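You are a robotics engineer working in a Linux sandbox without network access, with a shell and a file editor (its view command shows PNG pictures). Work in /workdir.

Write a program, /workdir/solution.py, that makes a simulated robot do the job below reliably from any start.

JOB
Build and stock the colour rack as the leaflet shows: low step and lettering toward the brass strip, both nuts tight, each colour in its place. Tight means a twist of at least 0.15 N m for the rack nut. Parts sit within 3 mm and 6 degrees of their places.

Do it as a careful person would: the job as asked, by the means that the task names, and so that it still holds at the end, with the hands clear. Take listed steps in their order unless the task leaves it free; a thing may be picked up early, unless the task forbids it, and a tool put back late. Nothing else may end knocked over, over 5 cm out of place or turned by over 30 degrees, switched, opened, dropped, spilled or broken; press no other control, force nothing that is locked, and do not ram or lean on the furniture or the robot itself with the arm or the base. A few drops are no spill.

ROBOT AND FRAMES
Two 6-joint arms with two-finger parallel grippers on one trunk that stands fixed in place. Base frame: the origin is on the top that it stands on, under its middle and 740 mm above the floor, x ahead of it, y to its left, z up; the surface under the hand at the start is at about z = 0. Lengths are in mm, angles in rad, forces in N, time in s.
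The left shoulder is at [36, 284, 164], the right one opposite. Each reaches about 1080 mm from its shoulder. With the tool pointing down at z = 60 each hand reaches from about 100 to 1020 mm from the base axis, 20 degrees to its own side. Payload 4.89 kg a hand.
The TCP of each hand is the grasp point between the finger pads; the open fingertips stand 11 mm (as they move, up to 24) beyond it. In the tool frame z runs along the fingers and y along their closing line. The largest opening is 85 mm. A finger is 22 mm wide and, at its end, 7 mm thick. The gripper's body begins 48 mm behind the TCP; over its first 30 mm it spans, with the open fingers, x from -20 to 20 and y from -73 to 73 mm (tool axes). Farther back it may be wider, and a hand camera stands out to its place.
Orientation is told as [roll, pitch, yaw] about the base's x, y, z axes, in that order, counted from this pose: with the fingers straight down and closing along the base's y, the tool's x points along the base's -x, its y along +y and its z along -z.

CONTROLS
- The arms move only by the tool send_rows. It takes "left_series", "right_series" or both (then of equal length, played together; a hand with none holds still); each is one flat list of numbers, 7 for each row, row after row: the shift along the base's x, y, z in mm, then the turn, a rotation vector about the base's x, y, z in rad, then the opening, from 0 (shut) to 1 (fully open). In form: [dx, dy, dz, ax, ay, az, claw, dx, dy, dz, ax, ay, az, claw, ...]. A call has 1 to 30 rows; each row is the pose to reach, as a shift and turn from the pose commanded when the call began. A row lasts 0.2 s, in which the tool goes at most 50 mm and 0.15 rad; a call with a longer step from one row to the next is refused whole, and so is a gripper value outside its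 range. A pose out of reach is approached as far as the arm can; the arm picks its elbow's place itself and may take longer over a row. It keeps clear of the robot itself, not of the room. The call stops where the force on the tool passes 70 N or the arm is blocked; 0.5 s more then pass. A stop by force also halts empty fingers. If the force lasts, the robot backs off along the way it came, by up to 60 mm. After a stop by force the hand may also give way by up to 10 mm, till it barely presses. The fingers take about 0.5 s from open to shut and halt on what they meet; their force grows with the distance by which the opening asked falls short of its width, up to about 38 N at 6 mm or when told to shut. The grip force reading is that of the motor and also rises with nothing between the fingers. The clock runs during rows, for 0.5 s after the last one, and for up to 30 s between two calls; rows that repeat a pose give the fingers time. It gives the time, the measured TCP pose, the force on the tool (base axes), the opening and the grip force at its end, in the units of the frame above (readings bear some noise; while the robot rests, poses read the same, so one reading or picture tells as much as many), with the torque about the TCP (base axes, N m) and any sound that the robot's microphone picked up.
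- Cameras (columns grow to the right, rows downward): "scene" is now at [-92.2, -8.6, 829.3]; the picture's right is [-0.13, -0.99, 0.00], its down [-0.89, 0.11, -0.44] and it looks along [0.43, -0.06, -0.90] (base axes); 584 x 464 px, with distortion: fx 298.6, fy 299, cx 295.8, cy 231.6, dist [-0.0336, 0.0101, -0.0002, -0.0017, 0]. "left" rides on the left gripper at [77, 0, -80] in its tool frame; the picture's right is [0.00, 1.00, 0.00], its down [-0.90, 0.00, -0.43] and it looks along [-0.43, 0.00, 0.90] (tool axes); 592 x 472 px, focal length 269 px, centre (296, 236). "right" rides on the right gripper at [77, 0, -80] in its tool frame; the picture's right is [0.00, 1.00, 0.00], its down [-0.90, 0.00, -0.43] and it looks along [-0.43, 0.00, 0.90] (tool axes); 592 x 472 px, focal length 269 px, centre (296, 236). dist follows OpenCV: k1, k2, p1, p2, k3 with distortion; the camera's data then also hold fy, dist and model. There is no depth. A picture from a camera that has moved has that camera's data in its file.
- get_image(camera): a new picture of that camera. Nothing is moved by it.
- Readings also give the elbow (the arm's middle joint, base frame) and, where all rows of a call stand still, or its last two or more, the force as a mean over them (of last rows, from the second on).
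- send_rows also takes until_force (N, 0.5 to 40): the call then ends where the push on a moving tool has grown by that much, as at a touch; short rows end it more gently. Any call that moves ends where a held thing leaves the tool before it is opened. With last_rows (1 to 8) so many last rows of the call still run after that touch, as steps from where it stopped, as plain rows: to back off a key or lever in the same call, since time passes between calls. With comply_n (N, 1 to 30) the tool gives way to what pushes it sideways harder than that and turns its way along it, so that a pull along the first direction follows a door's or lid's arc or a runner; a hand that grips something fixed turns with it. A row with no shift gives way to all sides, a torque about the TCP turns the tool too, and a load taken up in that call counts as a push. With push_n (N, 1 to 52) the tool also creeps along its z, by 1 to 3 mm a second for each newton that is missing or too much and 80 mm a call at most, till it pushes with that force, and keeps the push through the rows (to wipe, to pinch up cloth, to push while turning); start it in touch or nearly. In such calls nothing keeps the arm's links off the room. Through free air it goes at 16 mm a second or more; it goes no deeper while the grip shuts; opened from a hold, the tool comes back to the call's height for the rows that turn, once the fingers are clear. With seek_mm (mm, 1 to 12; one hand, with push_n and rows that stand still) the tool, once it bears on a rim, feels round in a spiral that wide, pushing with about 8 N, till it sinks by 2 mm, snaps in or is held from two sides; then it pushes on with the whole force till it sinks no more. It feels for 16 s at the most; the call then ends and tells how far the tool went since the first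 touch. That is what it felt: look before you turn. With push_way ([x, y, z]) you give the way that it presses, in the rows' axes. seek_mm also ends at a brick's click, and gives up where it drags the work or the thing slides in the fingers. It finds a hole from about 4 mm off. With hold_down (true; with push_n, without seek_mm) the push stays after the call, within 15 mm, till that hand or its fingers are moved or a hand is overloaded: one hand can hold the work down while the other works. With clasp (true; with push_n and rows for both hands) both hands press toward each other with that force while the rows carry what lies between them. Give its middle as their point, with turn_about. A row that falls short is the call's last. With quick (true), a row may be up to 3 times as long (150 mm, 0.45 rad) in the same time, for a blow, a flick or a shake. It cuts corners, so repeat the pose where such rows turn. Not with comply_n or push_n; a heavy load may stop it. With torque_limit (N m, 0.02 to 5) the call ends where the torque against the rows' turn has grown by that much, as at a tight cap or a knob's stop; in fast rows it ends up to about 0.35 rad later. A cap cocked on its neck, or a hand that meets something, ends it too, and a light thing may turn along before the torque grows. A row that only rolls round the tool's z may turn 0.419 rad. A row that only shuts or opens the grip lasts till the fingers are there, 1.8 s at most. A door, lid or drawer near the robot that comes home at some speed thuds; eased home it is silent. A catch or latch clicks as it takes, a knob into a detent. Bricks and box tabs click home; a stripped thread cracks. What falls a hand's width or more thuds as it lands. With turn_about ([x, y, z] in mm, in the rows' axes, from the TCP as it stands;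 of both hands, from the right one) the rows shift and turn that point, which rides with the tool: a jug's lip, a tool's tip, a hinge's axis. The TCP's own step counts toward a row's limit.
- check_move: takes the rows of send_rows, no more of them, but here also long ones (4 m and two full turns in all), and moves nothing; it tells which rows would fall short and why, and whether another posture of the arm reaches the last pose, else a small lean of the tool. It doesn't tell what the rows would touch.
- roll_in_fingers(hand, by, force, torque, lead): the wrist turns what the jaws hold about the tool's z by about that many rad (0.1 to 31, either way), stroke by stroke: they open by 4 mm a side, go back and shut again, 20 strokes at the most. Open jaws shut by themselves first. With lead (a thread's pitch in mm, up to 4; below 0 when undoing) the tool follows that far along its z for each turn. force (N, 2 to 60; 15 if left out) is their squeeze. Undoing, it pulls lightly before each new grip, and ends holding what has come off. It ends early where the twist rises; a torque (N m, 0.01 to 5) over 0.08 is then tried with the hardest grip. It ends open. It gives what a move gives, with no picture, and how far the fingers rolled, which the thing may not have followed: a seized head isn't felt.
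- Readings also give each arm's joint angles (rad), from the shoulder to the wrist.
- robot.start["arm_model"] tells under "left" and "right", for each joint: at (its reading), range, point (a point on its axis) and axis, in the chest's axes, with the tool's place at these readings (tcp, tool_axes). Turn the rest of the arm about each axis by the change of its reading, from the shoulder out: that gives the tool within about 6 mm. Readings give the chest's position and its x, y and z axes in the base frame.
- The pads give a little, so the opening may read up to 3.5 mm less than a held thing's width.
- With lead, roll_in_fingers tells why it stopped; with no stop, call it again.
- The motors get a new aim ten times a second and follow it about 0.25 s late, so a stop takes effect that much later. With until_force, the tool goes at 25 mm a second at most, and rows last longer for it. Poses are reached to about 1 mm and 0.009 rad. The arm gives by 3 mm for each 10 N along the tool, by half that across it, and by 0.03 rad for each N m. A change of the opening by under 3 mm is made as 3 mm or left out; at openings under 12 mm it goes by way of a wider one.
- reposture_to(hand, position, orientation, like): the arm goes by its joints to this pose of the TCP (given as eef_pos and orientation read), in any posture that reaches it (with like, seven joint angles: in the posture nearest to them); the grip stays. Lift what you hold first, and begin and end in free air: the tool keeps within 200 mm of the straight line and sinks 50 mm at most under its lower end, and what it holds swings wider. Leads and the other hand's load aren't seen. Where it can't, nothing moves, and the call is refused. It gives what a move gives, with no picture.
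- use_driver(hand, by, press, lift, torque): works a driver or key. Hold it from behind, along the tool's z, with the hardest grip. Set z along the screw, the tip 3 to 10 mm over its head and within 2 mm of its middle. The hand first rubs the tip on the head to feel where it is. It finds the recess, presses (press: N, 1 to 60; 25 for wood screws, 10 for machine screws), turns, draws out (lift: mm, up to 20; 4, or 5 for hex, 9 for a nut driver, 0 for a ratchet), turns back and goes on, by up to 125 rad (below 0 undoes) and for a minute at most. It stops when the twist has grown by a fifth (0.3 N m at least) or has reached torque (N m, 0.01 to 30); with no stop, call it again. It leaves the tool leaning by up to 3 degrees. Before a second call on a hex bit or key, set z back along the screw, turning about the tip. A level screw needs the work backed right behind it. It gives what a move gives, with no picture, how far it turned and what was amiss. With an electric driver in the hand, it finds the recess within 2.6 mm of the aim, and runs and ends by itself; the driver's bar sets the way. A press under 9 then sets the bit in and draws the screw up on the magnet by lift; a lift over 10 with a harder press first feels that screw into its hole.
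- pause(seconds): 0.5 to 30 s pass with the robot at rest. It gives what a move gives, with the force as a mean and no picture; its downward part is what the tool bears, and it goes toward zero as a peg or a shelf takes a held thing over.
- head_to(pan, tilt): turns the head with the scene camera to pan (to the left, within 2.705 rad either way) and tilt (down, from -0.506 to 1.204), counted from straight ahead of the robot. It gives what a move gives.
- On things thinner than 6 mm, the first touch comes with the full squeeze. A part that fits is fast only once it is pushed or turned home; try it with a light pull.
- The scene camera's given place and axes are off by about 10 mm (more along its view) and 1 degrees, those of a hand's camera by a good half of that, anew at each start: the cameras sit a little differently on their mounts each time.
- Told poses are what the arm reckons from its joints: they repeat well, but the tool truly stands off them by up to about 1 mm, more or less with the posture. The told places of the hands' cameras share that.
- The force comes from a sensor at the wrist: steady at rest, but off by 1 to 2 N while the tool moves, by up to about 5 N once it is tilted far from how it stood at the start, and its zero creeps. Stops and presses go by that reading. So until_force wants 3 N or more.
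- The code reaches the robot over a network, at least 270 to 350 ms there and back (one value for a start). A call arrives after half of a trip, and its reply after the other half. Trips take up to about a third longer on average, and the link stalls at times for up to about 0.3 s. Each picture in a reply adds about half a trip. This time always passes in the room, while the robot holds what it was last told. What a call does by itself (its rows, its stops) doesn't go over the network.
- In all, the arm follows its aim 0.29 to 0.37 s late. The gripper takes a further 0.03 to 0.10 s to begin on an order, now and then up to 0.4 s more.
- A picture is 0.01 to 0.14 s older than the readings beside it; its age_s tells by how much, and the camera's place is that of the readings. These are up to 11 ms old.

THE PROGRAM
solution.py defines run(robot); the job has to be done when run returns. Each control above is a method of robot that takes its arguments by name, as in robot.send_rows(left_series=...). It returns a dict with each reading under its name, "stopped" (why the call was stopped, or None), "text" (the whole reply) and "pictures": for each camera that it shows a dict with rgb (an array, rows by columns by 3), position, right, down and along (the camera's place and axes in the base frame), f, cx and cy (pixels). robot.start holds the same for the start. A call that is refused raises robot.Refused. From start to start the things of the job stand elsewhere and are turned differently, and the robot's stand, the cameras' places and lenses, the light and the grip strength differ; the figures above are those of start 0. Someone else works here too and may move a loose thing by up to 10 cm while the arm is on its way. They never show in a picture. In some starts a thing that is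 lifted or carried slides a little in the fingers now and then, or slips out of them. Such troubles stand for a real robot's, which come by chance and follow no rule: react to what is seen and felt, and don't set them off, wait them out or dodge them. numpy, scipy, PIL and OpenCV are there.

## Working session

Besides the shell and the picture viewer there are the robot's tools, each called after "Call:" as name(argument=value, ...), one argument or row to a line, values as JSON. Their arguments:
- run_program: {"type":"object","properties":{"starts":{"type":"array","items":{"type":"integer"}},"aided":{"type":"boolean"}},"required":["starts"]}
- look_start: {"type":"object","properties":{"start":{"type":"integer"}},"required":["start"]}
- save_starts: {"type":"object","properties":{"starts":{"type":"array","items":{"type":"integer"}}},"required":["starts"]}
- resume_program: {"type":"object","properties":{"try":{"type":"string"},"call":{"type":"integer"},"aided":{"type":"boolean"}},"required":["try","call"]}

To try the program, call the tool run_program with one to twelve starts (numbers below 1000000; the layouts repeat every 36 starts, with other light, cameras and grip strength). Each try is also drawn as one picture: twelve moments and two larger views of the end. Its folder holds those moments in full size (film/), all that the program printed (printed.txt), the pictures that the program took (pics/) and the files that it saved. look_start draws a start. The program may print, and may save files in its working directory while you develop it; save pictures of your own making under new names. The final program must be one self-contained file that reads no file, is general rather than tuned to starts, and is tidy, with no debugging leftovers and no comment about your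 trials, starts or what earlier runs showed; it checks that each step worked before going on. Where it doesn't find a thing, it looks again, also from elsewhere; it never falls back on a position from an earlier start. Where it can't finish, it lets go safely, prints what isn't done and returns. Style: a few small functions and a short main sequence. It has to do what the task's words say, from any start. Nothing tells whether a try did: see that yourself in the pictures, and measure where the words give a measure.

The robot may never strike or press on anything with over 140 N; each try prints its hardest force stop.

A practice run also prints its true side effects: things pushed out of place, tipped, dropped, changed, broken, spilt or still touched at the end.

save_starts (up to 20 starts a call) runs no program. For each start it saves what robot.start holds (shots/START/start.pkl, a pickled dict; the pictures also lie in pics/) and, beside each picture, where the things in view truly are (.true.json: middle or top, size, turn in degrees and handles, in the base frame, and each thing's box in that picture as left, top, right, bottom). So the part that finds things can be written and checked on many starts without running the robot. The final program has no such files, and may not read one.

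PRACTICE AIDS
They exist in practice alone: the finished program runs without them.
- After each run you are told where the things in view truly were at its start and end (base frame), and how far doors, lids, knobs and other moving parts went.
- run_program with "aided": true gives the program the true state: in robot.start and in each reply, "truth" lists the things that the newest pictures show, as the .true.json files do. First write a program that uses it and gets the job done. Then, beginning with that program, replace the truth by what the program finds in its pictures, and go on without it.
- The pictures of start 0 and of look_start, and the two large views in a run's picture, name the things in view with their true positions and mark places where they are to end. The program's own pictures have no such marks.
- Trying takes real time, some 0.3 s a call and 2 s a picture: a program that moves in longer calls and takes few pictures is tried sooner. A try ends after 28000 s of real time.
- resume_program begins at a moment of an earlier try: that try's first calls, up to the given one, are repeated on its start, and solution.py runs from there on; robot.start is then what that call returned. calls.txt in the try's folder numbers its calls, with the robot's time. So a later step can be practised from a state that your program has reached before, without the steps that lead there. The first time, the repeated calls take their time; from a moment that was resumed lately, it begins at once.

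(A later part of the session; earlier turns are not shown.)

```bash
cd /workdir && cat src/60_job.py
```

```text
# ---------------------------------------------------------------- the job

SURVEY = [((170, -320), -2.2, .45), ((150, 100), -1.57, .15), ((500, 330), 0, .3), ((320, 540), 0, 0)]
CALIBRATION = [(0, 1.3, .25, 320), (50, 0, .1, 260), (0, 0, .65, 260), (-50, 0, .1, 260), (0, -1.3, .25, 320)]
SPREAD, RELEASE = 11., 7.   # how much wider than a part the fingers open to take it and to let it go
THREAD = .8                 # the nuts' pitch
TIGHT, NIP = .16, .3        # the least torque in N m that a nut must take, and the most that it is given
SPIRAL = [.175 * turn * np.array([np.cos(turn), np.sin(turn)]) for turn in np.sqrt(np.linspace(30, 290, 20))]


def overlap(part, hand, opening):
    """How far a hand must draw back for its fingertips to clear a part."""
    x, _, z = apply(inv(hand), part.points).T
    return max(0, z[abs(x) < 17].max(initial=-25) + tip_depth(opening))


class Job:
    def __init__(self, robot):
        self.robot, self.world = robot, World()
        self.arms = [Arm(robot, name) for name in ('right', 'left')]

    # -- getting about

    def other(self, arm):
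        return self.arms[arm is self.arms[0]]

    def room(self, arm, poses, opening, part=None, grip=None):
        """The least room round a hand and its wrist at these poses, and round the part if it is carried."""
        things, other, hand = self.world.obstacles(but=part), self.other(arm), hand_boxes(opening)
        feet = np.vstack([FOOT + (*arm.base, 0), FOOT + (*other.base, 0)])
        points = np.vstack([things, MAST, *other.links(other.aim)])
        idle = apply(other.aim, skin(hand_boxes(other.opening), 12.))
        rooms = []
        for pose in poses:
            upper, lower = arm.links(pose)
            rooms += [clearance(hand, pose, np.vstack([points, upper, idle])), clearance(hand, pose, feet) - 12,
                      clearance(arm.wrist_boxes, arm.wrist(pose), things)]
            if grip is not None:
                near = np.vstack([points, feet, upper, lower])
                rooms += [clearance(part.kind.boxes, pose @ grip, near), lowest(part.kind.boxes, pose @ grip)]
        return min(rooms)

    def route(self, arm, goal, floor=0.):
        """The lowest level way to a pose that keeps clear of everything, else a climbing one, or None."""
        def room(poses):
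            return self.room(arm, poses, arm.opening, arm.load, arm.grip)

        start, top, tries = arm.aim, max(arm.aim[2, 3], goal[2, 3], floor), 0
        for height in np.r_[top:460:30, top - 30:start[2, 3]:-40]:
            a, b = raised(start, height - start[2, 3]), raised(goal, max(height, top) - goal[2, 3])
            up, down, needed = line(start, a), line(b, goal), min(18, room([a, b]) - 1)
            if needed < 3 or room(up + down) <= 0:
                continue
            for way in (way for way in arm.detours(a, b) if room(way) >= needed):
                if arm.can(up, way, down):
                    return up + way + down
                tries += 1
            if tries > 5:
                break

    @staticmethod
    def take(arm, way):
        start = arm.aim
        arm.follow(way)
        arm.trail += [start] + way

    def travel(self, arm, goal):
        """Go to a pose; where no way leads on from here, first back up the way that the hand came."""
        for _ in range(6):
            if way := self.route(arm, goal):
                return self.take(arm, way)
            stops = [arm.aim] + arm.trail[:-4:-1]
            back = sum(map(line, stops, stops[1:]), [])
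            if not back or self.room(arm, back, arm.opening, arm.load, arm.grip) < 3:
                break
            del arm.trail[-3:]
            arm.follow(back)
        raise Trouble(f'the {arm.name} hand has no free way')

    def park(self, *arms):
        for arm in arms:
            if not arm.parked and not arm.load:
                self.travel(arm, arm.parking)

    def look_from(self, arm, poses, floor=0.):
        """Views from those of the poses that the arm can get to."""
        for pose in poses:
            way = self.room(arm, [pose], arm.opening, arm.load, arm.grip) > 15 and self.route(arm, pose, floor)
            if way:
                self.take(arm, way)
                yield arm.look()

    def look_round(self, spot, distances, slant, count):
        """So many views of a spot from different sides, by the hand that gets there best."""
        views = []
        for arm in sorted(self.arms, key=lambda arm: abs(np.linalg.norm(spot[:2] - arm.base) - 480)):
            self.park(self.other(arm))
            arm.claw, ahead = 1., np.arctan2(*(spot[:2] - arm.base)[::-1])
            for turn in 0, 1.4, -1.4, 2.5, -2.5:
                poses = [sight(spot, ahead + turn, slant, distance) for distance in distances]
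                view = next(self.look_from(arm, [pose for pose in poses if arm.strain(pose) < 1]), None)
                views += [view.hide_hand()] if view else []
                if len(views) == count:
                    return views
        return views

    # -- finding things

    def overlook(self, arm, shift=0.):
        """Views of the arm's half of the table."""
        self.park(self.other(arm))
        arm.claw = 1.
        poses = [sight((x + shift, y * arm.side, 0), yaw * arm.side + shift / 100, slant, 430)
                 for (x, y), yaw, slant in SURVEY]
        return [view.hide_hand() for view in self.look_from(arm, poses, 300)]

    def find_plinth(self, arm):
        for view in self.look_from(arm, [sight((400, y, 0), 0, .2, 430) for y in (-80, -330, 170)], 300):
            pose = spot_plinth(view, frame(400, view.camera[1, 3]), (280, 400), .5)
            if agreement([view], plinth_edges, pose) > .6:
                return level(pose)
        raise Trouble('the plinth was not found')

    def calibrate(self, arm):
        """Fit the arm's camera, and the arm itself, to the plinth. Gives the views taken."""
        plinth = self.world.plinth
        for _ in range(2):
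            seen = self.find_plinth(arm)
            poses = [sight(apply(seen, (0, y * arm.side, 18)), heading(seen) + yaw * arm.side, slant, distance)
                     for y, yaw, slant, distance in CALIBRATION]
            views = list(self.look_from(arm, poses[:1], 300)) + list(self.look_from(arm, poses[1:]))
            seen = calibrate(arm, views, seen)
            if len(views) > 2 and agreement(views, plinth_edges, seen) > .6:
                if plinth.pose is not None and gap(plinth.pose, seen) < 6:
                    arm.shift_frame(level(plinth.pose) @ inv(level(seen)))
                plinth.pose = arm.frame_error @ seen
                return [view.hide_hand() for view in views]
        raise Trouble(f'the {arm.name} camera could not be calibrated')

    def read_leaflet(self, arm):
        rack, views = self.world.plinth.pose, []
        poses = [sight(apply(rack, (150, y, 40)), heading(rack), .75, 280) for y in (-10, 60, -90, 140)]
        for view in self.look_from(arm, poses):
            views.append(view.hide_hand())
            if len(views) > 1 and self.world.read_leaflet(views):
                return views
        raise Trouble('the leaflet could not be read')

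    def survey(self):
        views = []
        for arm in self.arms:
            self.park(self.other(arm))
            views += self.calibrate(arm)
            if not self.world.stock:
                views += self.read_leaflet(arm)
            views += self.overlook(arm)
        for part in sorted(self.world.parts, key=lambda part: part.kind is NUT):
            self.world.find(views, part)

    def search(self, part):
        """Look for a part round its last place, unless that is in doubt, then all over the table, then so from
        other viewpoints."""
        world, views = self.world, []
        if part.pose is not None and part.doubt % 3 < 2:
            spot = frame(*part.middle[:2], 20)
            views = self.look_round(spot[:3, 3], (340, 400), .4, 3)
            world.review(views, but=part)
            if views and world.find(views, part, spot, (190, 190), .12, fallen=True):
                return True
        for shift in 0, 60, -60:
            for arm in self.arms:
                views += self.overlook(arm, shift)
            if world.find(views, part, least=.3) or world.find(views, part, fallen=True):
                return True
            views = []

    def look_for(self, part):
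        """Find a part again, and see from close by how it stands or lies."""
        if not self.search(part):
            part.pose = None
            raise Trouble('it was not found')
        if part.kind.round or not part.standing:
            nearest, slant = 130 + part.kind.size.max() / 2, .3 + .4 * abs(part.pose[2, 2])
            views = self.look_round(part.middle, (nearest, nearest + 50, nearest + 110), slant, 3)
            if len(views) > 1:
                self.world.fit_twins(views, part)
            if part.kind.lidded:
                part.pose = lid_up(views, part)
        self.park(*self.arms)

    # -- taking a part

    def effort(self, arm, part, hand, hold, spread):
        """What it costs to hold a part with the hand at a pose: infinite where the hand does not get there."""
        other = self.other(arm)
        taken = other.load and np.linalg.norm(hand[:3, 3] - other.aim[:3, 3]) < 50
        if tilt(hand) > .97 or abs(hand[2, 1]) > .5 or arm.strain(hand) > 1 or taken:
            return np.inf
        way = [withdrawn(hand, 1.2), withdrawn(hand, 25), raised(withdrawn(hand, 55), 40)]
        room = self.room(arm, way, hold.width + spread, part)
        if room < 1.5 or lowest(hand_boxes(hold.width), hand) < .4:
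            return np.inf
        cramped = self.room(arm, [raised(hand, 70), raised(hand, 140)], hold.width, part, inv(hold.pose)) < 6
        again = any(np.allclose(hand[:3, :3], old[:3, :3], atol=.3) and gap(hand, old) < 9 for old in part.tried)
        return arm.strain(hand) + 3 * tilt(hand) + 3 / room + 2 * (cramped + again)

    def stances(self, arm, part, poses, hold, spread, squareness=.15):
        """Those of a part's poses, turned about its axis, at which it can be so held, each after its cost and the
        cheapest first."""
        found = []
        for pose in (pose @ frame(yaw=turn) for pose, turn in product(poses, part.kind.symmetry)):
            twist = abs(wrap(heading(pose @ hold.pose) - heading(self.world.plinth.pose)))
            found.append((self.effort(arm, part, pose @ hold.pose, hold, spread) + squareness * twist, pose))
        return sorted((stance for stance in found if stance[0] < np.inf), key=lambda stance: stance[0])

    def readiness(self, part, pose):
        """What it would cost to take a part from a pose with a hold that can set it upright."""
        holds = [hold for hold in part.kind.holds if tilt(hold.pose) < 1]
        return min((cost for arm, hold in product(self.arms, holds)
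                    for cost, _ in self.stances(arm, part, [pose], hold, SPREAD)), default=np.inf)

    def destinations(self, part):
        """Holds and poses to take a part to, the most useful first: its place; upright where something stood
        before; lying there, ready to be set upright; hanging in the air for the other hand."""
        world, kind = self.world, part.kind
        yield [hold for hold in kind.holds if kind is not NUT or tilt(hold.pose) < .1], [world.target(part)]
        spots = [spot for spot in world.spots if not kind.stand]
        upright = [spot for spot in spots if gap(spot, part.pose) > 30 * part.standing]
        lying = [spot @ frame(z=kind.size[0] / 2, pitch=-QUARTER, yaw=yaw) @ frame(*-kind.middle) for spot in spots
                 for yaw in ALL_ROUND[::2] if kind.round and not part.standing and gap(spot, part.pose) > 40]
        for poses, count in (upright, 3), (lying, 12):
            poses = sorted(world.free(part, poses), key=lambda pose: self.readiness(part, pose))
            yield from ((kind.holds, poses[first:first + count]) for first in range(0, len(poses), count))
        if kind is SHELF and tilt(part.pose) > 2:
            yield kind.holds, world.free(part, HANGING)

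    def options(self, part, holds, goals):
        """The ways to bring a part to one of some poses: cost, arm, which of the like parts, hold, and its poses as
        it is taken and as it is placed. Of like parts, a fallen one comes first, then those that crowd the rack."""
        world = self.world
        alike = [loose for loose in world.known if loose.kind is part.kind and not loose.installed]
        free = [arm for arm in self.arms if not arm.load]
        for arm, hold, loose in product(free, holds, alike if part.standing else [part]):
            takings = self.stances(arm, loose, [loose.pose], hold, SPREAD)[:5]
            placings = takings and self.stances(arm, loose, goals, hold, RELEASE, 1 if part.kind.round else .15)[:2]
            extra = hold.cost + .4 * arm.parked + (part.kind is SHELF) * gap(loose.pose, world.plinth.pose) / 25
            for (taking, start), (placing, goal) in product(takings, placings):
                yield extra + taking + placing, arm, loose, hold, start, goal

    def approach(self, arm, part, grasp, end):
        """A way to above a grasp from which the hand gets down to it, with some to spare, and on to an end."""
        over = raised(withdrawn(grasp, overlap(part, grasp, 10) + 40), 40)
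        near = [frame(*shift) @ grasp for shift in ring(4, -3, 4)] + [raised(grasp, 32), over]
        self.park(self.other(arm))
        way = self.route(arm, over)
        ending = [end, withdrawn(end, 45)]
        if way and any(arm.can(way, near, carry, ending) for carry in arm.detours(over, raised(end, 120))):
            return way

    def plan(self, part):
        """Bring a hand over the part in the best way that is in reach. Gives the arm and where the part can go."""
        for destination in self.destinations(part):
            options = sorted(self.options(part, *destination), key=lambda option: option[0])
            for _, arm, loose, hold, start, goal in options[:60]:
                loose.tried.append(start @ hold.pose)
                if way := self.approach(arm, loose, start @ hold.pose, goal @ hold.pose):
                    part.swap(loose)
                    part.pose, part.attempts = start, part.attempts + 1
                    arm.hold, arm.claw = hold, (hold.width + SPREAD) / 85
                    self.take(arm, way)
                    return arm, goal
        raise Trouble('it is out of reach')

    def home_in(self, arm, part, reaches, slack=8.):
        """Correct a loose part's pose from close by."""
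        expected, middle, views = part.pose, part.middle, [arm.look().hide_hand()]
        if self.other(arm).load:
            agree = self.world.fit(views, [part], (5, 5, 5, .02, .06, .02), reaches=reaches)
        else:
            agree = self.world.fit_level(views, part, reaches)
        if agree < .4 / part.attempts ** .5 or np.linalg.norm(part.middle - middle) > slack:
            part.pose = expected
            raise Trouble('it is not where it was seen')
        part.note(part.pose)

    def pick(self, arm, part):
        """Come down on a part and grip it."""
        hold = arm.hold
        clear = overlap(part, part.pose @ hold.pose, hold.width)
        self.home_in(arm, part, (9, 4, 2))
        arm.go(withdrawn(part.pose @ hold.pose, clear + 10))
        self.home_in(arm, part, (4, 2))
        arm.go(withdrawn(part.pose @ hold.pose, clear + 4))
        arm.go(part.pose @ hold.pose, 5., until_force=6)
        if hold.width > 10:
            self.home_in(arm, part, (6, 3, 2), 2.5)
        arm.set_opening(hold.width - 9)
        if not arm.gripping:
            raise Trouble(f'the fingers closed to {arm.opening:.0f} mm')
        arm.load, arm.grip, arm.source, part.misses = part, inv(hold.pose), part.pose, []
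        if not part.kind.stand and part.points[:, 2].min() < 2:
            self.world.spots.append(frame(*part.middle[:2], yaw=heading(part.pose)))

    def lift(self, arm, part):
        """Raise a gripped part, edging away from anything that it would brush on its way up."""
        def room(shift):
            column = [frame(*shift * min(z / 24, 1)) @ raised(arm.aim, z) for z in (8, 16, 24, 50, 90, 130, 170)]
            return min(self.room(arm, column, arm.opening, part, arm.grip), 8) - shift.any()

        upward = unit(UP - arm.aim[2, 1] * arm.aim[:3, 1])
        arm.go(frame(*upward * (26 if part.kind.stand else 8)) @ arm.aim, 8.)
        for shift in sorted(np.vstack([np.zeros(3), ring(20, 0, 8)]), key=room, reverse=True):
            way = line(arm.aim, frame(*shift) @ raised(arm.aim, 24), 10.)
            if not shift.any() or arm.can(way):
                return arm.follow(way)

    def hand_over(self, giver, part, pose):
        """Hold a part up for the other hand to take by its other face. Gives that arm and where the part can go."""
        self.travel(giver, pose @ inv(giver.grip))
        part.pose = giver.pose @ giver.grip
        taker, goal = self.plan(part)
        self.world.fit_held([taker.look().hide_hand()], part, giver.pose)
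        self.pick(taker, part)
        taker.source = self.world.spots[-1]
        self.release(giver, part)
        self.park(giver)
        return taker, goal

    # -- putting it in

    def witness(self, arm):
        """A view of a held plate's face by the other hand, brought into line with the rack."""
        other, plate = self.other(arm), arm.aim @ arm.grip
        middle = apply(plate, (0, 0, 45))
        ahead = np.arctan2(*(middle[:2] - other.base)[::-1])
        yaws = [heading(arm.aim) + side + turn for side in (-QUARTER, QUARTER) for turn in (0, -.4, .4)]
        yaws.sort(key=lambda yaw: abs(wrap(yaw - ahead)) + 2 * abs(np.cos(yaw - heading(plate))))
        poses = [sight(middle, yaw, slant, distance) for slant, distance in ((.9, 290), (.7, 330)) for yaw in yaws]
        other.claw = 1.
        for view in self.look_from(other, [pose for pose in poses if other.strain(pose) < 1]):
            self.park(other)
            view.hide_hand().hide_hand(arm)
            rack = level(self.world.plinth.pose)
            seen = refine([view], self.world.shape(self.world.rack, rack), rack, (1, 1, .3, 0, 0, .002), (4, 2))
            view.told = inv(other.frame_error) @ rack @ inv(seen) @ other.frame_error @ view.told
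            return [view]
        return []

    def view_rack(self, arm):
        """Look at the whole rack from its front and note how it stands. Gives the view, if the hand got to one."""
        self.park(self.other(arm))
        rack, views = self.world.plinth.pose, []
        poses = [sight(apply(rack, (10, 0, 60)), heading(rack), slant, distance)
                 for slant, distance in ((.45, 290), (.3, 320), (.15, 350))]
        for view in self.look_from(arm, poses):
            if arm.load:
                arm.load.pose = view.hand @ arm.grip
            views = [view.hide_hand()]
            if self.world.find_rack(views):
                return views
        if views or not arm.load:
            raise Trouble('the rack is not where it was seen')

    def measure(self, arm, part):
        """See where the rack stands and how the part sits in the fingers; the other hand looks too at a plate.
        Gives whether the rack was where it was expected."""
        world, kind = self.world, part.kind
        view = arm.look().hide_hand()
        part.pose = view.hand @ arm.grip
        if kind is not SHELF and not world.fit_rack([view], .3):
            return False
        if part in world.stock:
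            world.fit([view], part.supports, (.5, .5, 0, 0, 0, 0), reaches=(2, 2))
        views = (self.witness(arm) if kind.stand else []) + [view] * (arm.hold.width > 10)
        if views and world.fit_held(views, part, view.hand) < .3:
            raise Trouble('it is not seen in the fingers')
        arm.grip = inv(view.hand) @ part.pose
        return True

    @staticmethod
    def align(arm, target, height):
        """Hold the part square over a pose. Gives the hand's pose that has the part there."""
        goal = target @ inv(arm.grip)
        for _ in range(4):
            error = abs(coords(inv(goal) @ arm.pose)[3:]).max()
            if error < (.02 if arm.load.kind.round else .0035):
                break
            if error < .015:
                arm.go(raised(goal, height) @ frame(yaw=.025))
            arm.go(raised(goal, height))
        hand = arm.pose
        return frame(*target[:3, 3] - (hand @ arm.grip)[:3, 3] + hand[:3, 3] - arm.aim[:3, 3]) @ arm.aim

    @staticmethod
    def lower(arm, goal, seated=3.):
        """Let the part down to its goal; where it catches, rub it round in a spiral under a light push until it
        sinks. Gives whether it got there."""
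        near = raised(goal, arm.load.kind.entry + 3.5)
        arm.go(near)
        push = 4 + max(0., arm.reply[arm.name + '_wrist_force'][2])
        arm.send(line(near, raised(goal, -2.5), 1.6), until_force=4)
        for shifts in np.split(np.array(SPIRAL + SPIRAL[::-1] + SPIRAL), 12):
            if arm.pose[2, 3] - goal[2, 3] < seated or not arm.gripping:
                break
            height = arm.aim[2, 3] - goal[2, 3]
            arm.send([frame(*shift, height) @ goal for shift in shifts], push_n=push, push_way=[0, 0, -1])
        if not arm.gripping:
            raise Trouble('it left the fingers')
        return arm.pose[2, 3] - goal[2, 3] < seated

    def insert(self, arm, part, goal):
        """Bring a held part to its place and set it in."""
        kind, turn = part.kind, inv(self.world.target(part)) @ goal
        height = kind.entry + (14 if kind.round else 20)
        aside = frame(y=-22 * np.sign(part.place[1, 3]) * (kind is SIDE))
        for count in range(3):
            if count or kind is SHELF:
                self.view_rack(arm)
            self.travel(arm, raised(self.world.target(part) @ aside @ turn @ inv(arm.grip), height))
            if not self.measure(arm, part):
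                continue
            goal = self.align(arm, self.world.target(part) @ turn, height)
            if self.lower(arm, goal, 7 if kind is NUT else 3):
                return arm.press(2)
            arm.go(raised(arm.aim, height + goal[2, 3] - arm.aim[2, 3]), 10.)
        raise Trouble('it does not go in')

    def slacken(self, arm, part):
        """Ease a nut that is on its stud, and draw its side to the right distance from the other."""
        world, (side,) = self.world, part.supports
        shift = frame(*-world.splay * np.sign(side.place[1, 3]) * world.plinth.pose[:3, 1])
        arm.go(shift @ arm.aim @ frame(yaw=.5))
        side.pose = shift @ side.pose

    def tighten(self, arm, part):
        """Run a nut down its stud until it takes the torque, then nip it up as far as the fingers hold."""
        seat = (self.world.target(part) @ inv(arm.grip))[2, 3]
        part.pose, arm.load, arm.grip = self.world.target(part), None, None
        for torque in np.linspace(TIGHT + .03, TIGHT, 7):
            tight = arm.roll(25, torque, THREAD)
            if arm.pose[2, 3] < seat - 1:
                arm.go(raised(arm.aim, seat + 1 - arm.pose[2, 3]))
            if tight:
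                return arm.roll(1.5, NIP, THREAD)
        raise Trouble('it does not get tight')

    @staticmethod
    def release(arm, part):
        """Open the fingers and draw them back."""
        if arm.load:
            part.pose = arm.pose @ arm.grip
        width, arm.load, arm.grip, arm.hold = arm.hold.width, None, None, None
        arm.set_opening(max(width + RELEASE, 14))
        arm.go(withdrawn(arm.aim, overlap(part, arm.aim, width) + 20), 15.)

    def put(self, arm, part, pose):
        """Set a held part down outside the rack."""
        height = part.kind.entry + 20
        self.travel(arm, raised(pose @ inv(arm.grip), height))
        self.lower(arm, self.align(arm, pose, height), 3 if part.kind.stand else 10)
        self.release(arm, part)

    def inspect(self, arm, part):
        """Check by sight that a part sits in its place, and note how the rack stands now."""
        world, kind = self.world, part.kind
        part.pose = world.target(part)
        if kind.round:
            views = [arm.look().hide_hand()]
            world.fit_rack(views, .3)
        else:
            arm.claw = 1.
            views = self.view_rack(arm)
        if kind is NUT:
            clamped = [piece for nut in world.nuts if nut.installed for piece in (nut, *nut.supports)]
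            world.fit(views, world.shelves[2:] + clamped, (1, 1, 0, 0, 0, .005), reaches=(2, 2))
        part.pose = world.target(part)
        if world.fit(views, [part], kind.play, reaches=(4, 2)) < .35 or not world.sits(part):
            raise Trouble('it does not sit in its place')
        if kind is NUT:
            part.supports[0].pose = frame(*(part.pose - world.target(part))[:2, 3]) @ part.supports[0].pose
            if clamped and abs(world.splay) > 1 + .1 * part.attempts:
                raise Trouble('it holds its side at the wrong distance for the back board')
        part.installed = True
        for built in () if kind.round else world.rack[1:]:
            if not built.kind.round:
                built.pose = world.plinth.pose @ level(inv(world.plinth.pose) @ built.pose, built.place[2, 3])
                world.fit(views, [built], (1, 1, 0, 0, 0, .01), reaches=(2, 2))

    # -- the whole

    def let_go(self, part):
        """Put back what a hand still holds or, failing that, set it down where it is; then draw the hand clear."""
        for arm in sorted((arm for arm in self.arms if arm.hold), key=lambda arm: bool(arm.load)):
            arm.press(0)
            if arm.load and arm.gripping:
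                with suppress(Trouble):
                    self.park(self.other(arm))
                    self.put(arm, part, arm.source)
            if arm.load and arm.gripping:
                drop = lowest(part.kind.boxes, arm.pose @ arm.grip) + 3
                arm.send(line(arm.aim, raised(arm.aim, -drop), 4.), until_force=4)
            with suppress(Trouble):
                arm.hold and self.release(arm, part)

    def attempt(self, part):
        """Take a part and bring it to its place or, where no one grip does that, to where the next grip can."""
        on_stud = part.kind is NUT and self.world.sits(part, 7)
        part.misses.append(part.middle)
        arm, goal = self.plan(part)
        self.pick(arm, part)
        if on_stud:
            self.slacken(arm, part)
        else:
            self.lift(arm, part)
            if np.allclose(goal[:3, 3], HANGING[0][:3, 3]):
                arm, goal = self.hand_over(arm, part, goal)
            if gap(goal, self.world.target(part)) > 1:
                return self.put(arm, part, goal)
            self.insert(arm, part, goal)
        if part.kind is NUT:
            self.tighten(arm, part)
        self.release(arm, part)
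        self.inspect(arm, part)

    def install(self, part):
        """Put a part in its place; when a step fails, find the part again and start anew. Gives whether it is in."""
        for count in range(12):
            try:
                if count or part.pose is None or part.knocked:
                    self.look_for(part)
                    part.installed, part.knocked = part.kind is not NUT and self.world.sits(part), False
                if not part.installed:
                    self.attempt(part)
            except Trouble as trouble:
                print(f'The {part.kind.name}: {trouble}.')
                self.let_go(part)
            if part.installed or part.pose is None:
                return part.installed
        return False

    def build(self):
        """Install what is missing, in the leaflet's order, and look the result over. Gives whether all is in."""
        world = self.world
        for part in world.parts:
            if not part.installed and not self.install(part) and part not in world.stock:
                raise Trouble(f'the rack cannot be built without the {part.kind.name}')
        world.review(self.look_round(apply(world.plinth.pose, (0, 0, 80)), (300, 360), .35, 3))
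        return all(part.installed for part in world.parts)


def run(robot):
    job = Job(robot)
    try:
        job.survey()
        if not job.build():
            job.build()
    except Trouble as trouble:
        print(f'Stopped: {trouble}.')
    with suppress(Trouble):
        job.park(*job.arms)
    missing = [part.kind.name for part in job.world.parts if not part.installed]
    print('Not in the rack: ' + ', '.join(missing) if missing else 'The rack is built and stocked.')
```

```bash
cd /workdir && cat src/10_geometry.py src/50_arm.py
```

```text
"""Builds the colour rack and stocks it as its leaflet shows.

Lengths are in mm and angles in rad. A pose is a 4 x 4 matrix in the base frame. A hand's frame sits at its TCP,
with y along the closing line and z up while the fingers point down. The rack's frame sits under the middle of the
plinth, with x from the brass strip toward the back board.
"""
import colorsys
from contextlib import suppress
from dataclasses import dataclass, field
from itertools import product
from typing import Callable, Sequence

import cv2
import numpy as np
from scipy.optimize import least_squares, linear_sum_assignment
from scipy.spatial.transform import Rotation


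class Trouble(Exception):
    """A step did not work."""


# ---------------------------------------------------------------- geometry

X, Y, Z, ROLL, PITCH, YAW = range(6)
UP = np.array([0., 0., 1.])


def frame(x=0., y=0., z=0., roll=0., pitch=0., yaw=0.):
    pose = np.eye(4)
    pose[:3, :3] = Rotation.from_euler('xyz', [roll, pitch, yaw]).as_matrix()
    pose[:3, 3] = x, y, z
    return pose


def posed(axes, position):
    return np.block([[axes, np.reshape(position, (3, 1))], [0, 0, 0, 1]])


def coords(pose):
    return np.r_[pose[:3, 3], Rotation.from_matrix(pose[:3, :3]).as_euler('xyz')]


def inv(pose):
    return np.linalg.inv(pose)


def apply(pose, points):
    return np.asarray(points, float) @ pose[:3, :3].T + pose[:3, 3]


def raised(pose, height):
    return frame(z=height) @ pose


def withdrawn(hand, distance):
    """A hand's pose drawn back along its fingers."""
    return hand @ frame(z=distance)


def tilt(pose):
    return float(np.arccos(np.clip(pose[2, 2], -1, 1)))


def heading(pose):
    return float(np.arctan2(pose[1, 0], pose[0, 0]))


def level(pose, z=0.):
    return frame(*pose[:2, 3], z, yaw=heading(pose))


def wrap(angle):
    return (angle + np.pi) % (2 * np.pi) - np.pi


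def unit(vectors):
    return vectors / np.maximum(np.linalg.norm(vectors, axis=-1, keepdims=True), 1e-9)


def gap(a, b):
    """Level distance between two poses."""
    return float(np.linalg.norm(a[:2, 3] - b[:2, 3]))


def ring(radius, z, count=24, x=0., y=0.):
    angles = np.linspace(0, 2 * np.pi, count, endpoint=False)
    return np.column_stack([x + radius * np.cos(angles), y + radius * np.sin(angles), np.full(count, z)])


def corners(box):
    return np.array(list(product(*box)), float)


def skin(boxes, pitch=5.):
    """Points spread over the faces of boxes, each given as its ranges in x, y and z."""
    points = []
    for box in boxes:
        axes = [np.linspace(low, high, int(abs(high - low) / pitch) + 2) for low, high in box]
        grid = np.stack(np.meshgrid(*axes), -1).reshape(-1, 3)
        points.append(grid[((grid == [a[0] for a in axes]) | (grid == [a[-1] for a in axes])).any(1)])
    return np.vstack(points)


def clearance(boxes, pose, points):
    """The least distance of points from boxes that stand at a pose."""
    local = apply(inv(pose), points)
    ranges = np.array(boxes, float)
    local = local[((local > ranges[:, :, 0].min(0) - 40) & (local < ranges[:, :, 1].max(0) + 40)).all(1)]
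    outside = np.maximum(np.maximum(ranges[:, None, :, 0] - local, local - ranges[:, None, :, 1]), 0)
    return float(np.sqrt((outside ** 2).sum(2).min(initial=40 ** 2)))


def hidden_by(box, eye, points, margin=1.):
    """Which points a box hides from an eye."""
    ends = (np.array(box).T + [[-margin], [margin]] - eye)[:, None] / (points - eye + 1e-9)
    enter, leave = ends.min(0).max(1), ends.max(0).min(1)
    return (enter < np.minimum(leave, 1)) & (leave > 0)


def line(start, goal, stride=42.):
    """Poses along a straight line."""
    turn = Rotation.from_matrix(start[:3, :3].T @ goal[:3, :3]).as_rotvec()
    shift = goal[:3, 3] - start[:3, 3]
    count = int(max(np.linalg.norm(shift) / stride, np.linalg.norm(turn) / .13)) + 1
    return [posed(start[:3, :3] @ Rotation.from_rotvec(turn * share).as_matrix(), start[:3, 3] + shift * share)
            for share in np.arange(1, count + 1) / count]


# ---------------------------------------------------------------- moving

WRIST_HEIGHT, WRIST_OFFSET, SHOULDER_HEIGHT, UPPER_ARM, FOREARM = 242., 134., 163., 425., 392.
MAST = skin([((-45, 48), (-45, 45), (0, 90)), ((-110, 88), (-35, 35), (80, 135)), ((-110, 25), (-25, 25), (135, 700))],
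            10.)
FOOT = np.vstack([ring(76, z, 36) for z in range(0, 240, 15)])
TUBE = np.vstack([ring(1, z) for z in np.linspace(0, 1, 30)] + [ring(radius, 1) for radius in (.2, .45, .7)])
SHOULDER = apply(frame(z=SHOULDER_HEIGHT, roll=-QUARTER), TUBE * (63, 63, 205))


class Arm:
    """One arm with its hand and camera. `pose` is where the hand is, `aim` where it was last told to be."""

    def __init__(self, robot, name):
        self.robot, self.name, self.side = robot, name, 1 if name == 'left' else -1
        self.base = np.add(robot.start['arm_model'][name]['point'][0], robot.start['chest position'])[:2]
        self.mount_error, self.frame_error, self.bias = np.eye(4), np.eye(4), np.zeros(3)
        self.reply, self.claw = robot.start, 1.
        self.aim = self.pose
        self.load = self.hold = None    # the part that it holds, and how
        self.grip = self.source = None  # that part's pose in the hand's frame, and where it was taken from
        self.trail = []                 # the poses of its ways through free air
        self.wrist_boxes = [((-45, 45), sorted((-40 * self.side, 170 * self.side)), (-42, 200))]
        self.wrist_points = skin(self.wrist_boxes, 15.)

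    @property
    def pose(self):
        position = self.reply[self.name + '_eef_pos'] + self.bias
        return self.frame_error @ frame(*position, *self.reply[self.name + '_orientation'])

    @property
    def opening(self):
        return self.reply[self.name + '_opening']

    @property
    def gripping(self):
        """Whether the fingers stand as far apart as their hold needs."""
        return -min(4, .6 * self.hold.width) < self.opening - self.hold.width < 3

    @property
    def parking(self):
        return self.from_polar(self.side * 2.5, 380, 560, 0, 0, self.side * 2.)

    @property
    def parked(self):
        return gap(self.aim, self.parking) < 20

    def shift_frame(self, shift):
        self.frame_error, self.aim = shift @ self.frame_error, shift @ self.aim

    def look(self):
        view = View(self.robot.get_image(camera=self.name)['pictures'][self.name], self)
        offset = view.hand[:3, 3] - self.pose[:3, 3]
        self.bias += inv(self.frame_error)[:3, :3] @ offset
        self.aim = frame(*offset) @ self.aim
        return view

    def series(self, poses):
        rows, turn = [], np.zeros(3)
        for pose in poses:
            short = Rotation.from_matrix(pose[:3, :3] @ self.aim[:3, :3].T).as_rotvec()
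            turn = min((short, short - 2 * np.pi * unit(short)), key=lambda way: np.linalg.norm(way - turn))
            rows += [*(pose[:3, 3] - self.aim[:3, 3]), *turn, self.claw]
        return {self.name + '_series': [float(value) for value in rows]}

    def can(self, *legs):
        """Whether the arm gets through these lists of poses without meeting the robot."""
        poses = [pose for leg in legs for pose in leg[::-(len(leg) * len(legs) // 28 + 1)][::-1]]
        try:
            return 'every row is in reach' in self.robot.check_move(**self.series(poses))['text']
        except self.robot.Refused:
            return False

    def send(self, poses, **options):
        """Run through closely spaced poses. Gives the reason if the robot stopped early."""
        for first in range(0, len(poses), 30):
            part = poses[first:first + 30]
            try:
                self.reply = self.robot.send_rows(**self.series(part), **options)
            except self.robot.Refused as refusal:
                raise Trouble(f'a move was refused: {refusal}')
            error = coords(inv(part[-1]) @ self.pose)
            on_course = abs(error[:3]).max() < 1.5 and abs(error[3:]).max() < .015 and not self.reply['stopped']
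            self.aim = part[-1] @ frame(*error / 2) if on_course else self.pose
            if self.reply['stopped']:
                return self.reply['stopped']

    def follow(self, poses, **options):
        """Run through poses in free air."""
        stopped = self.send(poses + poses[-1:], **options)
        if stopped or np.linalg.norm(self.pose[:3, 3] - poses[-1][:3, 3]) > 5:
            raise Trouble(f'the {self.name} hand did not arrive: {stopped or "out of reach"}')

    def go(self, goal, stride=42., **options):
        self.follow(line(self.aim, goal, stride), **options)

    def press(self, depth):
        """Aim that much deeper than where the hand is held up."""
        goal = raised(self.aim, -depth)
        if not self.send([goal] * 2) and np.linalg.norm((self.pose - goal)[:3, 3]) < depth + 6:
            self.aim = goal

    def set_opening(self, width):
        self.claw = float(np.clip(width / 85, 0, 1))
        self.press(0)

    def roll(self, angle, torque, lead):
        """Screw down what stands between the fingers. Gives whether it took the torque."""
        self.reply = self.robot.roll_in_fingers(hand=self.name, by=angle, force=60, torque=float(torque), lead=lead)
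        self.aim = self.pose
        return 'torque asked for' in (self.reply['stopped'] or '')

    def polar(self, pose):
        """The wrist's bearing, distance and height from the arm's foot, then the hand's roll, pitch and yaw, the
        yaw counted so that it lies within the last joint's range."""
        x, y, z = apply(pose, (0, 0, WRIST_HEIGHT)) - np.r_[self.base, 0]
        bearing, distance, (roll, pitch, yaw) = np.arctan2(y, x), np.hypot(x, y), coords(pose)[3:]
        facing = self.facing(bearing, distance)
        return np.array([bearing, distance, z, roll, pitch, facing + wrap(yaw - facing)])

    def facing(self, bearing, distance):
        """The way that the shoulder turns the arm."""
        return bearing + self.side * np.arcsin(min(1, WRIST_OFFSET / distance))

    def from_polar(self, bearing, distance, z, roll, pitch, yaw):
        x, y = self.base + distance * np.array([np.cos(bearing), np.sin(bearing)])
        return frame(x, y, z, roll, pitch, yaw) @ frame(z=-WRIST_HEIGHT)

    def wrist(self, pose):
        """A level frame at the forearm's end while the hand is at a pose."""
        facing = frame(yaw=self.facing(*self.polar(pose)[:2]))
        return frame(*apply(pose, WRIST_HEIGHT * UP) + 100 * unit(np.cross(pose[:3, 2], facing[:3, 1]))) @ facing

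    def links(self, pose):
        """Points on the shoulder and upper arm, and on the forearm and wrist, while the hand is at a pose."""
        wrist = self.wrist(pose)
        turret = frame(*self.base, yaw=heading(wrist))
        out, _, up = apply(inv(turret), wrist[:3, 3]) - (0, 0, SHOULDER_HEIGHT)
        reach = np.clip(np.hypot(out, up), UPPER_ARM - FOREARM + 1, UPPER_ARM + FOREARM - 1)
        lean = np.arctan2(out, up) - np.arccos((UPPER_ARM ** 2 + reach ** 2 - FOREARM ** 2) / (2 * UPPER_ARM * reach))
        upper = turret @ frame(0, -138 * self.side, SHOULDER_HEIGHT, pitch=lean)
        bend = np.arccos((reach ** 2 - UPPER_ARM ** 2 - FOREARM ** 2) / (2 * UPPER_ARM * FOREARM))
        lower = upper @ frame(0, 131 * self.side, UPPER_ARM, pitch=bend)
        return (np.vstack([apply(turret, SHOULDER * (1, -self.side, 1)), apply(upper, TUBE * (58, 58, UPPER_ARM))]),
                np.vstack([apply(lower, TUBE * (48, 48, FOREARM)), apply(wrist, self.wrist_points)]))

    def strain(self, pose):
        """How awkward a pose is for the arm, from 0 (easy) on; over 1 it is out of reach."""
        bearing, distance, *_, yaw = self.polar(pose)
        _, y, z = self.wrist(pose)[:3, 3]
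        return max(0, (330 - distance) / 125, (distance - 720) / 180, abs(yaw - self.facing(bearing, distance)) - 2,
                   (170 - z) / 75, -self.side * y / 600)

    def arc(self, start, goal, stride=42.):
        """Poses from one to another, nearly straight but keeping away from the arm's own foot."""
        a, b = self.polar(start), self.polar(goal)
        ends = [end[1] * np.exp(1j * end[0]) for end in (a, b)]
        for count in range(int(max(abs(b[YAW] - a[YAW]) / .14, gap(start, goal) / stride)) + 1, 300):
            steps = np.linspace(a, b, count + 1)
            steps[:, 1] = np.maximum(abs(np.linspace(*ends, count + 1)), min(a[1], b[1], 380))
            poses = [self.from_polar(*step) for step in steps]
            if all(np.linalg.norm(q[:3, 3] - p[:3, 3]) <= stride and np.trace(p[:3, :3].T @ q[:3, :3]) > 2.982
                   for p, q in zip(poses, poses[1:])):
                return poses[1:]

    def detours(self, start, goal):
        """Ways between two poses: the direct one first, then some that turn the hand farther from the foot."""
        yield self.arc(start, goal)
        a, b = self.polar(start), self.polar(goal)
        for distance in (450, 560):
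            stops = [start] + [self.from_polar(end[0], distance, *end[2:]) for end in (a, b) if end[1] < distance]
            if len(stops) > 1:
                yield [pose for p, q in zip(stops, stops[1:] + [goal]) for pose in self.arc(p, q)]


def sight(target, yaw, tilt, distance):
    """The hand's pose from which its camera sees a point in the free part of its picture, along a ray that
    heads toward yaw and is tilted from the vertical."""
    ray = frame(*target, pitch=-tilt, yaw=yaw)
    return ray @ frame(z=distance, pitch=.16) @ frame(*-MOUNT[:3, 3])
```

```bash
cd /workdir && cat src/20_parts.py
```

```text
# ---------------------------------------------------------------- shapes
# A shape gives, for an eye in its frame, groups of edge samples: a colour, the points, the way along the edge and
# the way out of the coloured area.

def edge(colour, start, end, out, pitch=5.):
    start, end = np.array(start, float), np.array(end, float)
    count = max(3, int(np.linalg.norm(end - start) / pitch))
    points = np.linspace(start, end, count + 2)[1:-1]
    return colour, points, np.tile(unit(end - start), (count, 1)), np.tile(out, (count, 1))


def rectangle(colour, xs, ys, z, pitch=6.):
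    return ([edge(colour, (xs[0], y, z), (xs[1], y, z), (0, way, 0), pitch) for y, way in zip(ys, (-1, 1))]
            + [edge(colour, (x, ys[0], z), (x, ys[1], z), (way, 0, 0), pitch) for x, way in zip(xs, (-1, 1))])


def circle(colour, radius, z, x=0., count=24):
    out = ring(1, 0, count)
    return colour, ring(radius, z, count, x), np.cross((0, 0, 1), out), out


def plate(colour, profile, half, eye):
    """The silhouette of an upright plate whose profile runs clockwise in x and z. A face that is seen nearly
    edge-on shows no colour and is left out."""
    points = np.insert(np.array(profile + profile[:1], float), 1, 0, axis=1)
    outs = np.cross(unit(np.diff(points, axis=0)), (0, 1, 0))
    facing = ((eye - points[:-1]) * outs).sum(1) > 0
    groups = []
    for start, end, out, rim in zip(points, points[1:], outs, facing):
        for way in np.array([(0, -1, 0), (0, 1, 0)]):
            face = eye @ way > half + .06 * np.linalg.norm(eye - (0, 0, 60))
            if face != rim:
                groups.append(edge(colour, start + half * way, end + half * way, out if face else way))
    for k in np.flatnonzero(facing != np.roll(facing, 1)):
        if np.cross(outs[k - 1], outs[k])[1] > 0:
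            groups.append(edge(colour, points[k] - (0, half, 0), points[k] + (0, half, 0), outs[k - 1] + outs[k]))
    return groups


def lathe(colour, profile, eye, count=40):
    """The silhouette of a convex body that is round about z; its profile lists radii and heights."""
    points = np.vstack([ring(radius, z, 40) for radius, z in profile])
    middle = points.mean(0)
    ahead, *across = np.linalg.svd([middle - eye])[2]
    flat = (points - eye) @ np.transpose(across) / ((points - eye) @ ahead)[:, None]
    hull = cv2.convexHull(np.float32(1000 * flat), returnPoints=False)[:, 0]
    hull = np.r_[hull, hull[0]]
    run = np.r_[0, np.cumsum(np.linalg.norm(np.diff(flat[hull], axis=0), axis=1))]
    steps = np.linspace(0, run[-1], count, endpoint=False)
    outline = np.column_stack([np.interp(steps, run, values) for values in points[hull].T])
    along = unit(np.roll(outline, -1, 0) - np.roll(outline, 1, 0))
    out = unit(np.cross(along, outline - eye))
    return colour, outline, along, out * np.sign(((outline - middle) * out).sum(1))[:, None]


def can_profile(radius, bottom, top, rim=1.1):
    return [(radius - rim, bottom), (radius - .3 * rim, bottom + .3 * rim), (radius, bottom + rim),
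            (radius, top - rim), (radius - .3 * rim, top - .3 * rim), (radius - rim, top)]


def only(group, keep):
    return group[0], *(values[keep] for values in group[1:])


def moved_edges(groups, pose):
    return [(colour, apply(pose, points), along @ pose[:3, :3].T, out @ pose[:3, :3].T)
            for colour, points, along, out in groups]


def edge_probes(groups, offset=3., stride=2):
    """Pairs of points just inside and just outside edges."""
    return [(colour, (points - offset * out)[::stride], (points + offset * out)[::stride])
            for colour, points, _, out in groups]


def plate_probes(colour, spots, beyond):
    """Pairs of points in a plate and in the air, beside it and beyond its profile."""
    inner = np.insert(np.array(spots, float), 1, 0, axis=1)
    return [(colour, inner, inner + shift) for shift in ((0, 14, 8), (0, -14, 8))] + [
        (colour, inner, np.insert(np.array(beyond, float), 1, 0, axis=1))]


def drum_probes(colour, radius, height):
    """Pairs of points in a cylinder and in the air round and above it."""
    return [(colour, ring(radius - 5, z, 8), ring(radius + 6, z, 8)) for z in (4, height - 4)] + [
        (colour, ring(5, height - 4, 8), ring(9, height + 12, 8))]


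# ---------------------------------------------------------------- the parts

COLOURS = {'red': (356, .72), 'orange': (20, .78), 'green': (124, .56), 'blue': (226, .65),
           'black': (0, 0), 'beige': (31, .35), 'purple': (273, .66), 'yellow': (50, .83),
           'gold': (43, .72), 'pink': (333, .42), 'silver': (215, .09), 'teal': (180, .8),
           'brass': (42, .78), 'rose': (350, .38), 'plum': (303, .24), 'mauve': (280, .1)}
SIDE_Y, POCKETS = 114., (75., 25., -25., -75.)
STEPS = (-52.5, 38.), (-5.5, 66.), (41.5, 94.)
FLOORS = 0, 18, 49, 77, 105     # the heights of the table, the plinth and the shelves
SIDE_PROFILE = [(-80, 16), (-80, 36), (-33, 36), (-33, 64), (14, 64), (14, 92), (61, 92), (61, 103), (68, 103),
                (68, 92), (73.2, 92), (73.2, 103), (80, 103), (80, 16), (52, 16), (52, 6.5), (-67, 6.5), (-67, 16)]
BOARD_HALF = [(114, 128), (120, 126.4), (124.4, 122), (126, 116), (126, 0), (117.6, 0), (117.6, 12), (110.4, 12),
              (110.4, 0)]
BOARD_PROFILE = [(-x, z) for x, z in reversed(BOARD_HALF)] + BOARD_HALF
BOTTLE_PROFILE = [(14, 0), (15, 1), (15, 27), (12.5, 34), (9, 36.5)]
BOTTLE_CAP = (-9, 9), (-9, 9), (37, 68)
LEANS = 0, .25, -.25, .45, -.45, .65
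QUARTER = np.pi / 2
TIPPING = .65, .65 - QUARTER    # the farthest that a hand near the table leans toward its camera, and away from it
LYING_LEANS = *LEANS, TIPPING[1], QUARTER, -QUARTER
ALL_ROUND = np.arange(16) * np.pi / 8


def tip_depth(opening):
    """How far the fingertips stand beyond the TCP."""
    return np.sqrt(57.15 ** 2 - (opening / 2 - 5.4) ** 2) - 32.4


class Hold:
    """A way to hold a part: the width between the pads, and the hand's pose in the part's frame. It is given by
    the pinch, the hand's frame moved to 6 mm from the fingertips."""

    def __init__(self, width, pinch, cost=0.):
        self.width, self.pose, self.cost = width, pinch @ frame(z=tip_depth(width) - 6), cost


def pinch(tips, x=0., yaw=0., lean=0.):
    """The pinch on an upright part that has the fingertips at a height."""
    return frame(x, 0, tips + 11 * abs(np.sin(lean)) + 6 * np.cos(lean), pitch=-lean, yaw=yaw)


def round_holds(width, tips, height):
    """Holds on a container: upright, lying, on its head, and from end to end."""
    return ([Hold(width, pinch(tips, lean=lean)) for lean in LYING_LEANS]
            + [Hold(width, frame(z=height, pitch=np.pi) @ pinch(tips, lean=lean)) for lean in TIPPING if width == 30]
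            + [Hold(height, frame(z=height / 2, roll=roll), 1) for roll in (QUARTER, -QUARTER)])


def edge_hold(yaw, lean):
    """A hold on both ends of a side's top step, which can be taken while the side lies flat."""
    back = np.sign(lean) * (11 * np.cos(lean) + 6 * abs(np.sin(lean)) - 2)
    return Hold(66, frame(47, 0, 75, yaw=yaw) @ frame(-back, pitch=-lean), 9)


@dataclass(eq=False)
class Kind:
    """What is known of a kind of part."""
    name: str
    shape: Callable
    probes: list
    boxes: list
    holds: Sequence = ()
    turns: Sequence = (0.,)             # the yaws at which it may lie and look different
    symmetry: Sequence = (0.,)          # the yaws at which it looks the same
    entry: float = 6.                   # how far above its place it first meets the rack
    play: Sequence = (2, 2, 0, 0, 0, 0)     # how far it may sit off its place, in each coordinate
    rest: float = 0.                    # the height of its frame before it is picked up
    stand: Sequence = ()                # boxes round the stand that it is taken from
    rolls: Sequence = (0.,)             # the rolls at which it may come to lie when it falls
    underside: Sequence = ()            # its probes when it lies upside down
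    twins: Sequence = ()                # poses in its own frame at which it looks nearly the same
    lidded: bool = False                # whether only the seam of a lid tells its top from its bottom

    def __post_init__(self):
        self.round, self.top = len(self.turns) == 1, self.boxes[-1][2][1]
        self.points = skin(self.boxes) if not self.round else np.vstack(
            [ring(xs[1], z, 16) for xs, _, zs in self.boxes for z in np.linspace(*zs, 8)])
        self.middle, self.size = (self.points.min(0) + self.points.max(0)) / 2, np.ptp(self.points, axis=0)
        self.stand_points = skin(self.stand) if self.stand else np.zeros((0, 3))


def plinth_edges(eye):
    slots = [group for y in (-SIDE_Y, SIDE_Y) for group in rectangle('dark', (-64.8, 56.8), (y - 3.8, y + 3.8), 18)]
    return slots + rectangle('brass', (-87, -79), (-90, 90), 18, 9.)


def pocket_edges(eye):
    return [circle('dark', 15.8, 11, x) for x in POCKETS]


def shelf_edges(eye):
    colour, z, pockets = ('light', 11, pocket_edges(eye)) if eye[2] > 5 else ('mauve', 0, [])
    holes = [circle('dark', 3.3, z, x, 8) for x in (-SIDE_Y, SIDE_Y)]
    rims = [rim for rim in rectangle(colour, (-126, 126), (-22, 22), z, 12.) if (eye - rim[1][0]) @ rim[3][0] < 0]
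    return pockets + holes + rims


def nut_edges(eye):
    hull = lathe('brass', [(7, 0)] + can_profile(11.1, 4.1, 13.1, .2), eye)
    holes = [circle('dark', 2.7, z, count=16) for z, way in ((0, -1), (13.1, 1)) if way * unit(eye)[2] > .5]
    return [only(hull, abs(hull[1][:, 2] - 2) > 1.7)] + holes


def container(colour, name, height, tips):
    return Kind(f'{colour} {name}', lambda eye: [lathe(colour, can_profile(15, 0, height), eye)],
                drum_probes(colour, 15, height), [((-15, 15), (-15, 15), (0, height))], round_holds(30, tips, height),
                symmetry=ALL_ROUND, rolls=(0, QUARTER), lidded=True)


def bottle(colour):
    def edges(eye):
        body = lathe(colour, BOTTLE_PROFILE, eye)
        return [only(body, ~hidden_by(BOTTLE_CAP, eye, body[1]))] + [circle(colour, 6.6, 68)] * int(eye[2] > 100)

    return Kind(f'{colour} bottle', edges, drum_probes(colour, 15, 28), [((-15, 15), (-15, 15), (0, 35)), BOTTLE_CAP],
                round_holds(17.5, 42, 68), symmetry=ALL_ROUND, rolls=(0, QUARTER))


PLINTH = Kind('plinth', plinth_edges, edge_probes(plinth_edges(None)), [((-90, 90), (-135, 135), (0, 18))],
              turns=np.arange(-.5, .5, .03))
SIDE = Kind('side', lambda eye: plate('rose', SIDE_PROFILE, 3, eye),
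            plate_probes('rose', [(-74, 30), (-45, 30), (-27, 58), (2, 58), (20, 86), (48, 86), (75, 86), (75, 58)],
                         [(-88, 30), (-45, 44), (-41, 58), (2, 72), (6, 86), (48, 102), (88, 86), (88, 58)]),
            [((-80, -33), (-3, 3), (6, 45)), ((-33, 14), (-3, 3), (6, 73)), ((14, 80), (-3, 3), (6, 103)),
             ((35, 40), (-3, 3), (103, 117))],
            [Hold(6, pinch(56, 22)), Hold(6, pinch(56, 22, np.pi), 1)]
            + [edge_hold(yaw, lean) for yaw in (QUARTER, -QUARTER) for lean in TIPPING],
            turns=np.arange(-np.pi, np.pi, .06), entry=10, play=(2, 2, 1, .01, .01, .02),
            stand=[((-84, 82), (-20, 20), (0, 16))], rolls=(0, QUARTER, -QUARTER))
SHELF = Kind('shelf', shelf_edges, edge_probes(pocket_edges(None), 4.), [((-126, 126), (-22, 22), (0, 11))],
             [Hold(44, pinch(1.8, x, lean=lean), abs(x) / 40) for x in (0, -40, 40) for lean in LEANS]
             + [Hold(18.4, pinch(6.2, x, QUARTER), abs(x) / 40 + 3) for x in (0, -50, 50)]
             + [Hold(44, face @ pinch(1.5, x, lean=lean), 1) for x in (-20, 20) for lean in TIPPING
                for face in (frame(), frame(z=11, roll=np.pi))],
             turns=np.arange(-QUARTER, QUARTER, .05), symmetry=(0, np.pi), entry=25, play=(2, 2, 1, .01, .01, .02),
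             underside=edge_probes(rectangle('mauve', (-126, 126), (-22, 22), 0, 10.), 7., 1),
             twins=[frame(x) for x in (-100, -50, 50, 100)])
BOARD = Kind('back board', lambda eye: plate('plum', BOARD_PROFILE, 2, eye),
             plate_probes('plum', list(product((-119, 119), (40, 80))) + list(product(range(-100, 101, 40), [121])),
                          list(product((-135, 135), (40, 80))) + list(product(range(-100, 101, 40), [138]))),
             [((-126, 126), (-2, 2), (0, 128))], [Hold(4, pinch(94, yaw=yaw)) for yaw in (0, np.pi)],
             turns=np.arange(-np.pi, 0, .04), entry=30, play=(2, 0, 1, .04, .01, .02), rest=5,
             stand=[((-80, 80), (-31, 31), (-5, 2)), ((-80, 80), (-14, 14), (2, 20))])
NUT = Kind('nut', nut_edges, drum_probes('brass', 11.1, 13), [((-11.5, 11.5), (-11.5, 11.5), (0, 13))],
           [Hold(22.6, pinch(3.5)), Hold(22.6, pinch(8), 5)]
           + [Hold(22.6, pinch(1, -1.5 * np.sign(lean), lean=lean)) for lean in LYING_LEANS[1:]]
           + [Hold(22.6, frame(z=13, pitch=np.pi) @ pinch(1, -1.5 * np.sign(lean), lean=lean)) for lean in TIPPING],
           symmetry=ALL_ROUND, entry=14, rolls=(0, QUARTER, np.pi), twins=[frame(z=z, pitch=np.pi) for z in (13, 17)])
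ROWS = [{colour: container(colour, 'pot', 26, 9) for colour in ('gold', 'pink', 'silver', 'teal')},
        {colour: container(colour, 'jar', 42, 18) for colour in ('black', 'beige', 'purple', 'yellow')},
        {colour: bottle(colour) for colour in ('red', 'orange', 'green', 'blue')}]

# The discs of the leaflet's plan, by row and from left to right, in a frame on the table under the plan's middle.
DISCS = np.array([[(9. * row, 19.1 * column, 42.4 + 15.4 * row) for column in (1.5, .5, -.5, -1.5)]
                  for row in (-1, 0, 1)])
LEAN = frame(pitch=-np.pi / 3)
BACKDROP = [((-24 + 15 * k, 140), (-112, 314), (26 * k, 26 * k + 26)) for k in range(11)] + [
    ((183, 190), (-800, 800), (0, 600))]


def plan_edges(eye):
    return [group for disc in DISCS.reshape(-1, 3) for group in moved_edges([circle('ink', 6, 0, count=10)],
                                                                            frame(*disc) @ LEAN)]


def hand_boxes(opening):
    """Pads, finger links, palm, camera and body of a hand."""
    pad, tip = opening / 2, -tip_depth(opening)
    finger = [((-11, 11), (pad, pad + 7.5), (tip, tip + 6)), ((-11, 11), (pad, pad + 13.5), (tip + 6, tip + 40)),
              ((-16, 16), (pad, pad + 33), (tip + 40, 50)), ((-20, 20), (0, max(67, pad + 33)), (50, 95))]
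    mirrored = [(xs, (-ys[1], -ys[0]), zs) for xs, ys, zs in finger]
    return finger + mirrored + [((-99, 55), (-18, 18), (82, 125)), ((-48, 48), (-48, 48), (98, 300))]


def lowest(boxes, pose):
    return min(apply(pose, corners(box))[:, 2].min() for box in boxes)


def finger_edges(eye):
    return [group for y in (-43.1, 43.1) for group in (edge('dark', (-8, y, -11), (8, y, -11), (0, 0, -1), 2.),
                                                       edge('dark', (11.2, y, -7), (11.2, y, 24), (1, 0, 0), 3.))]
```

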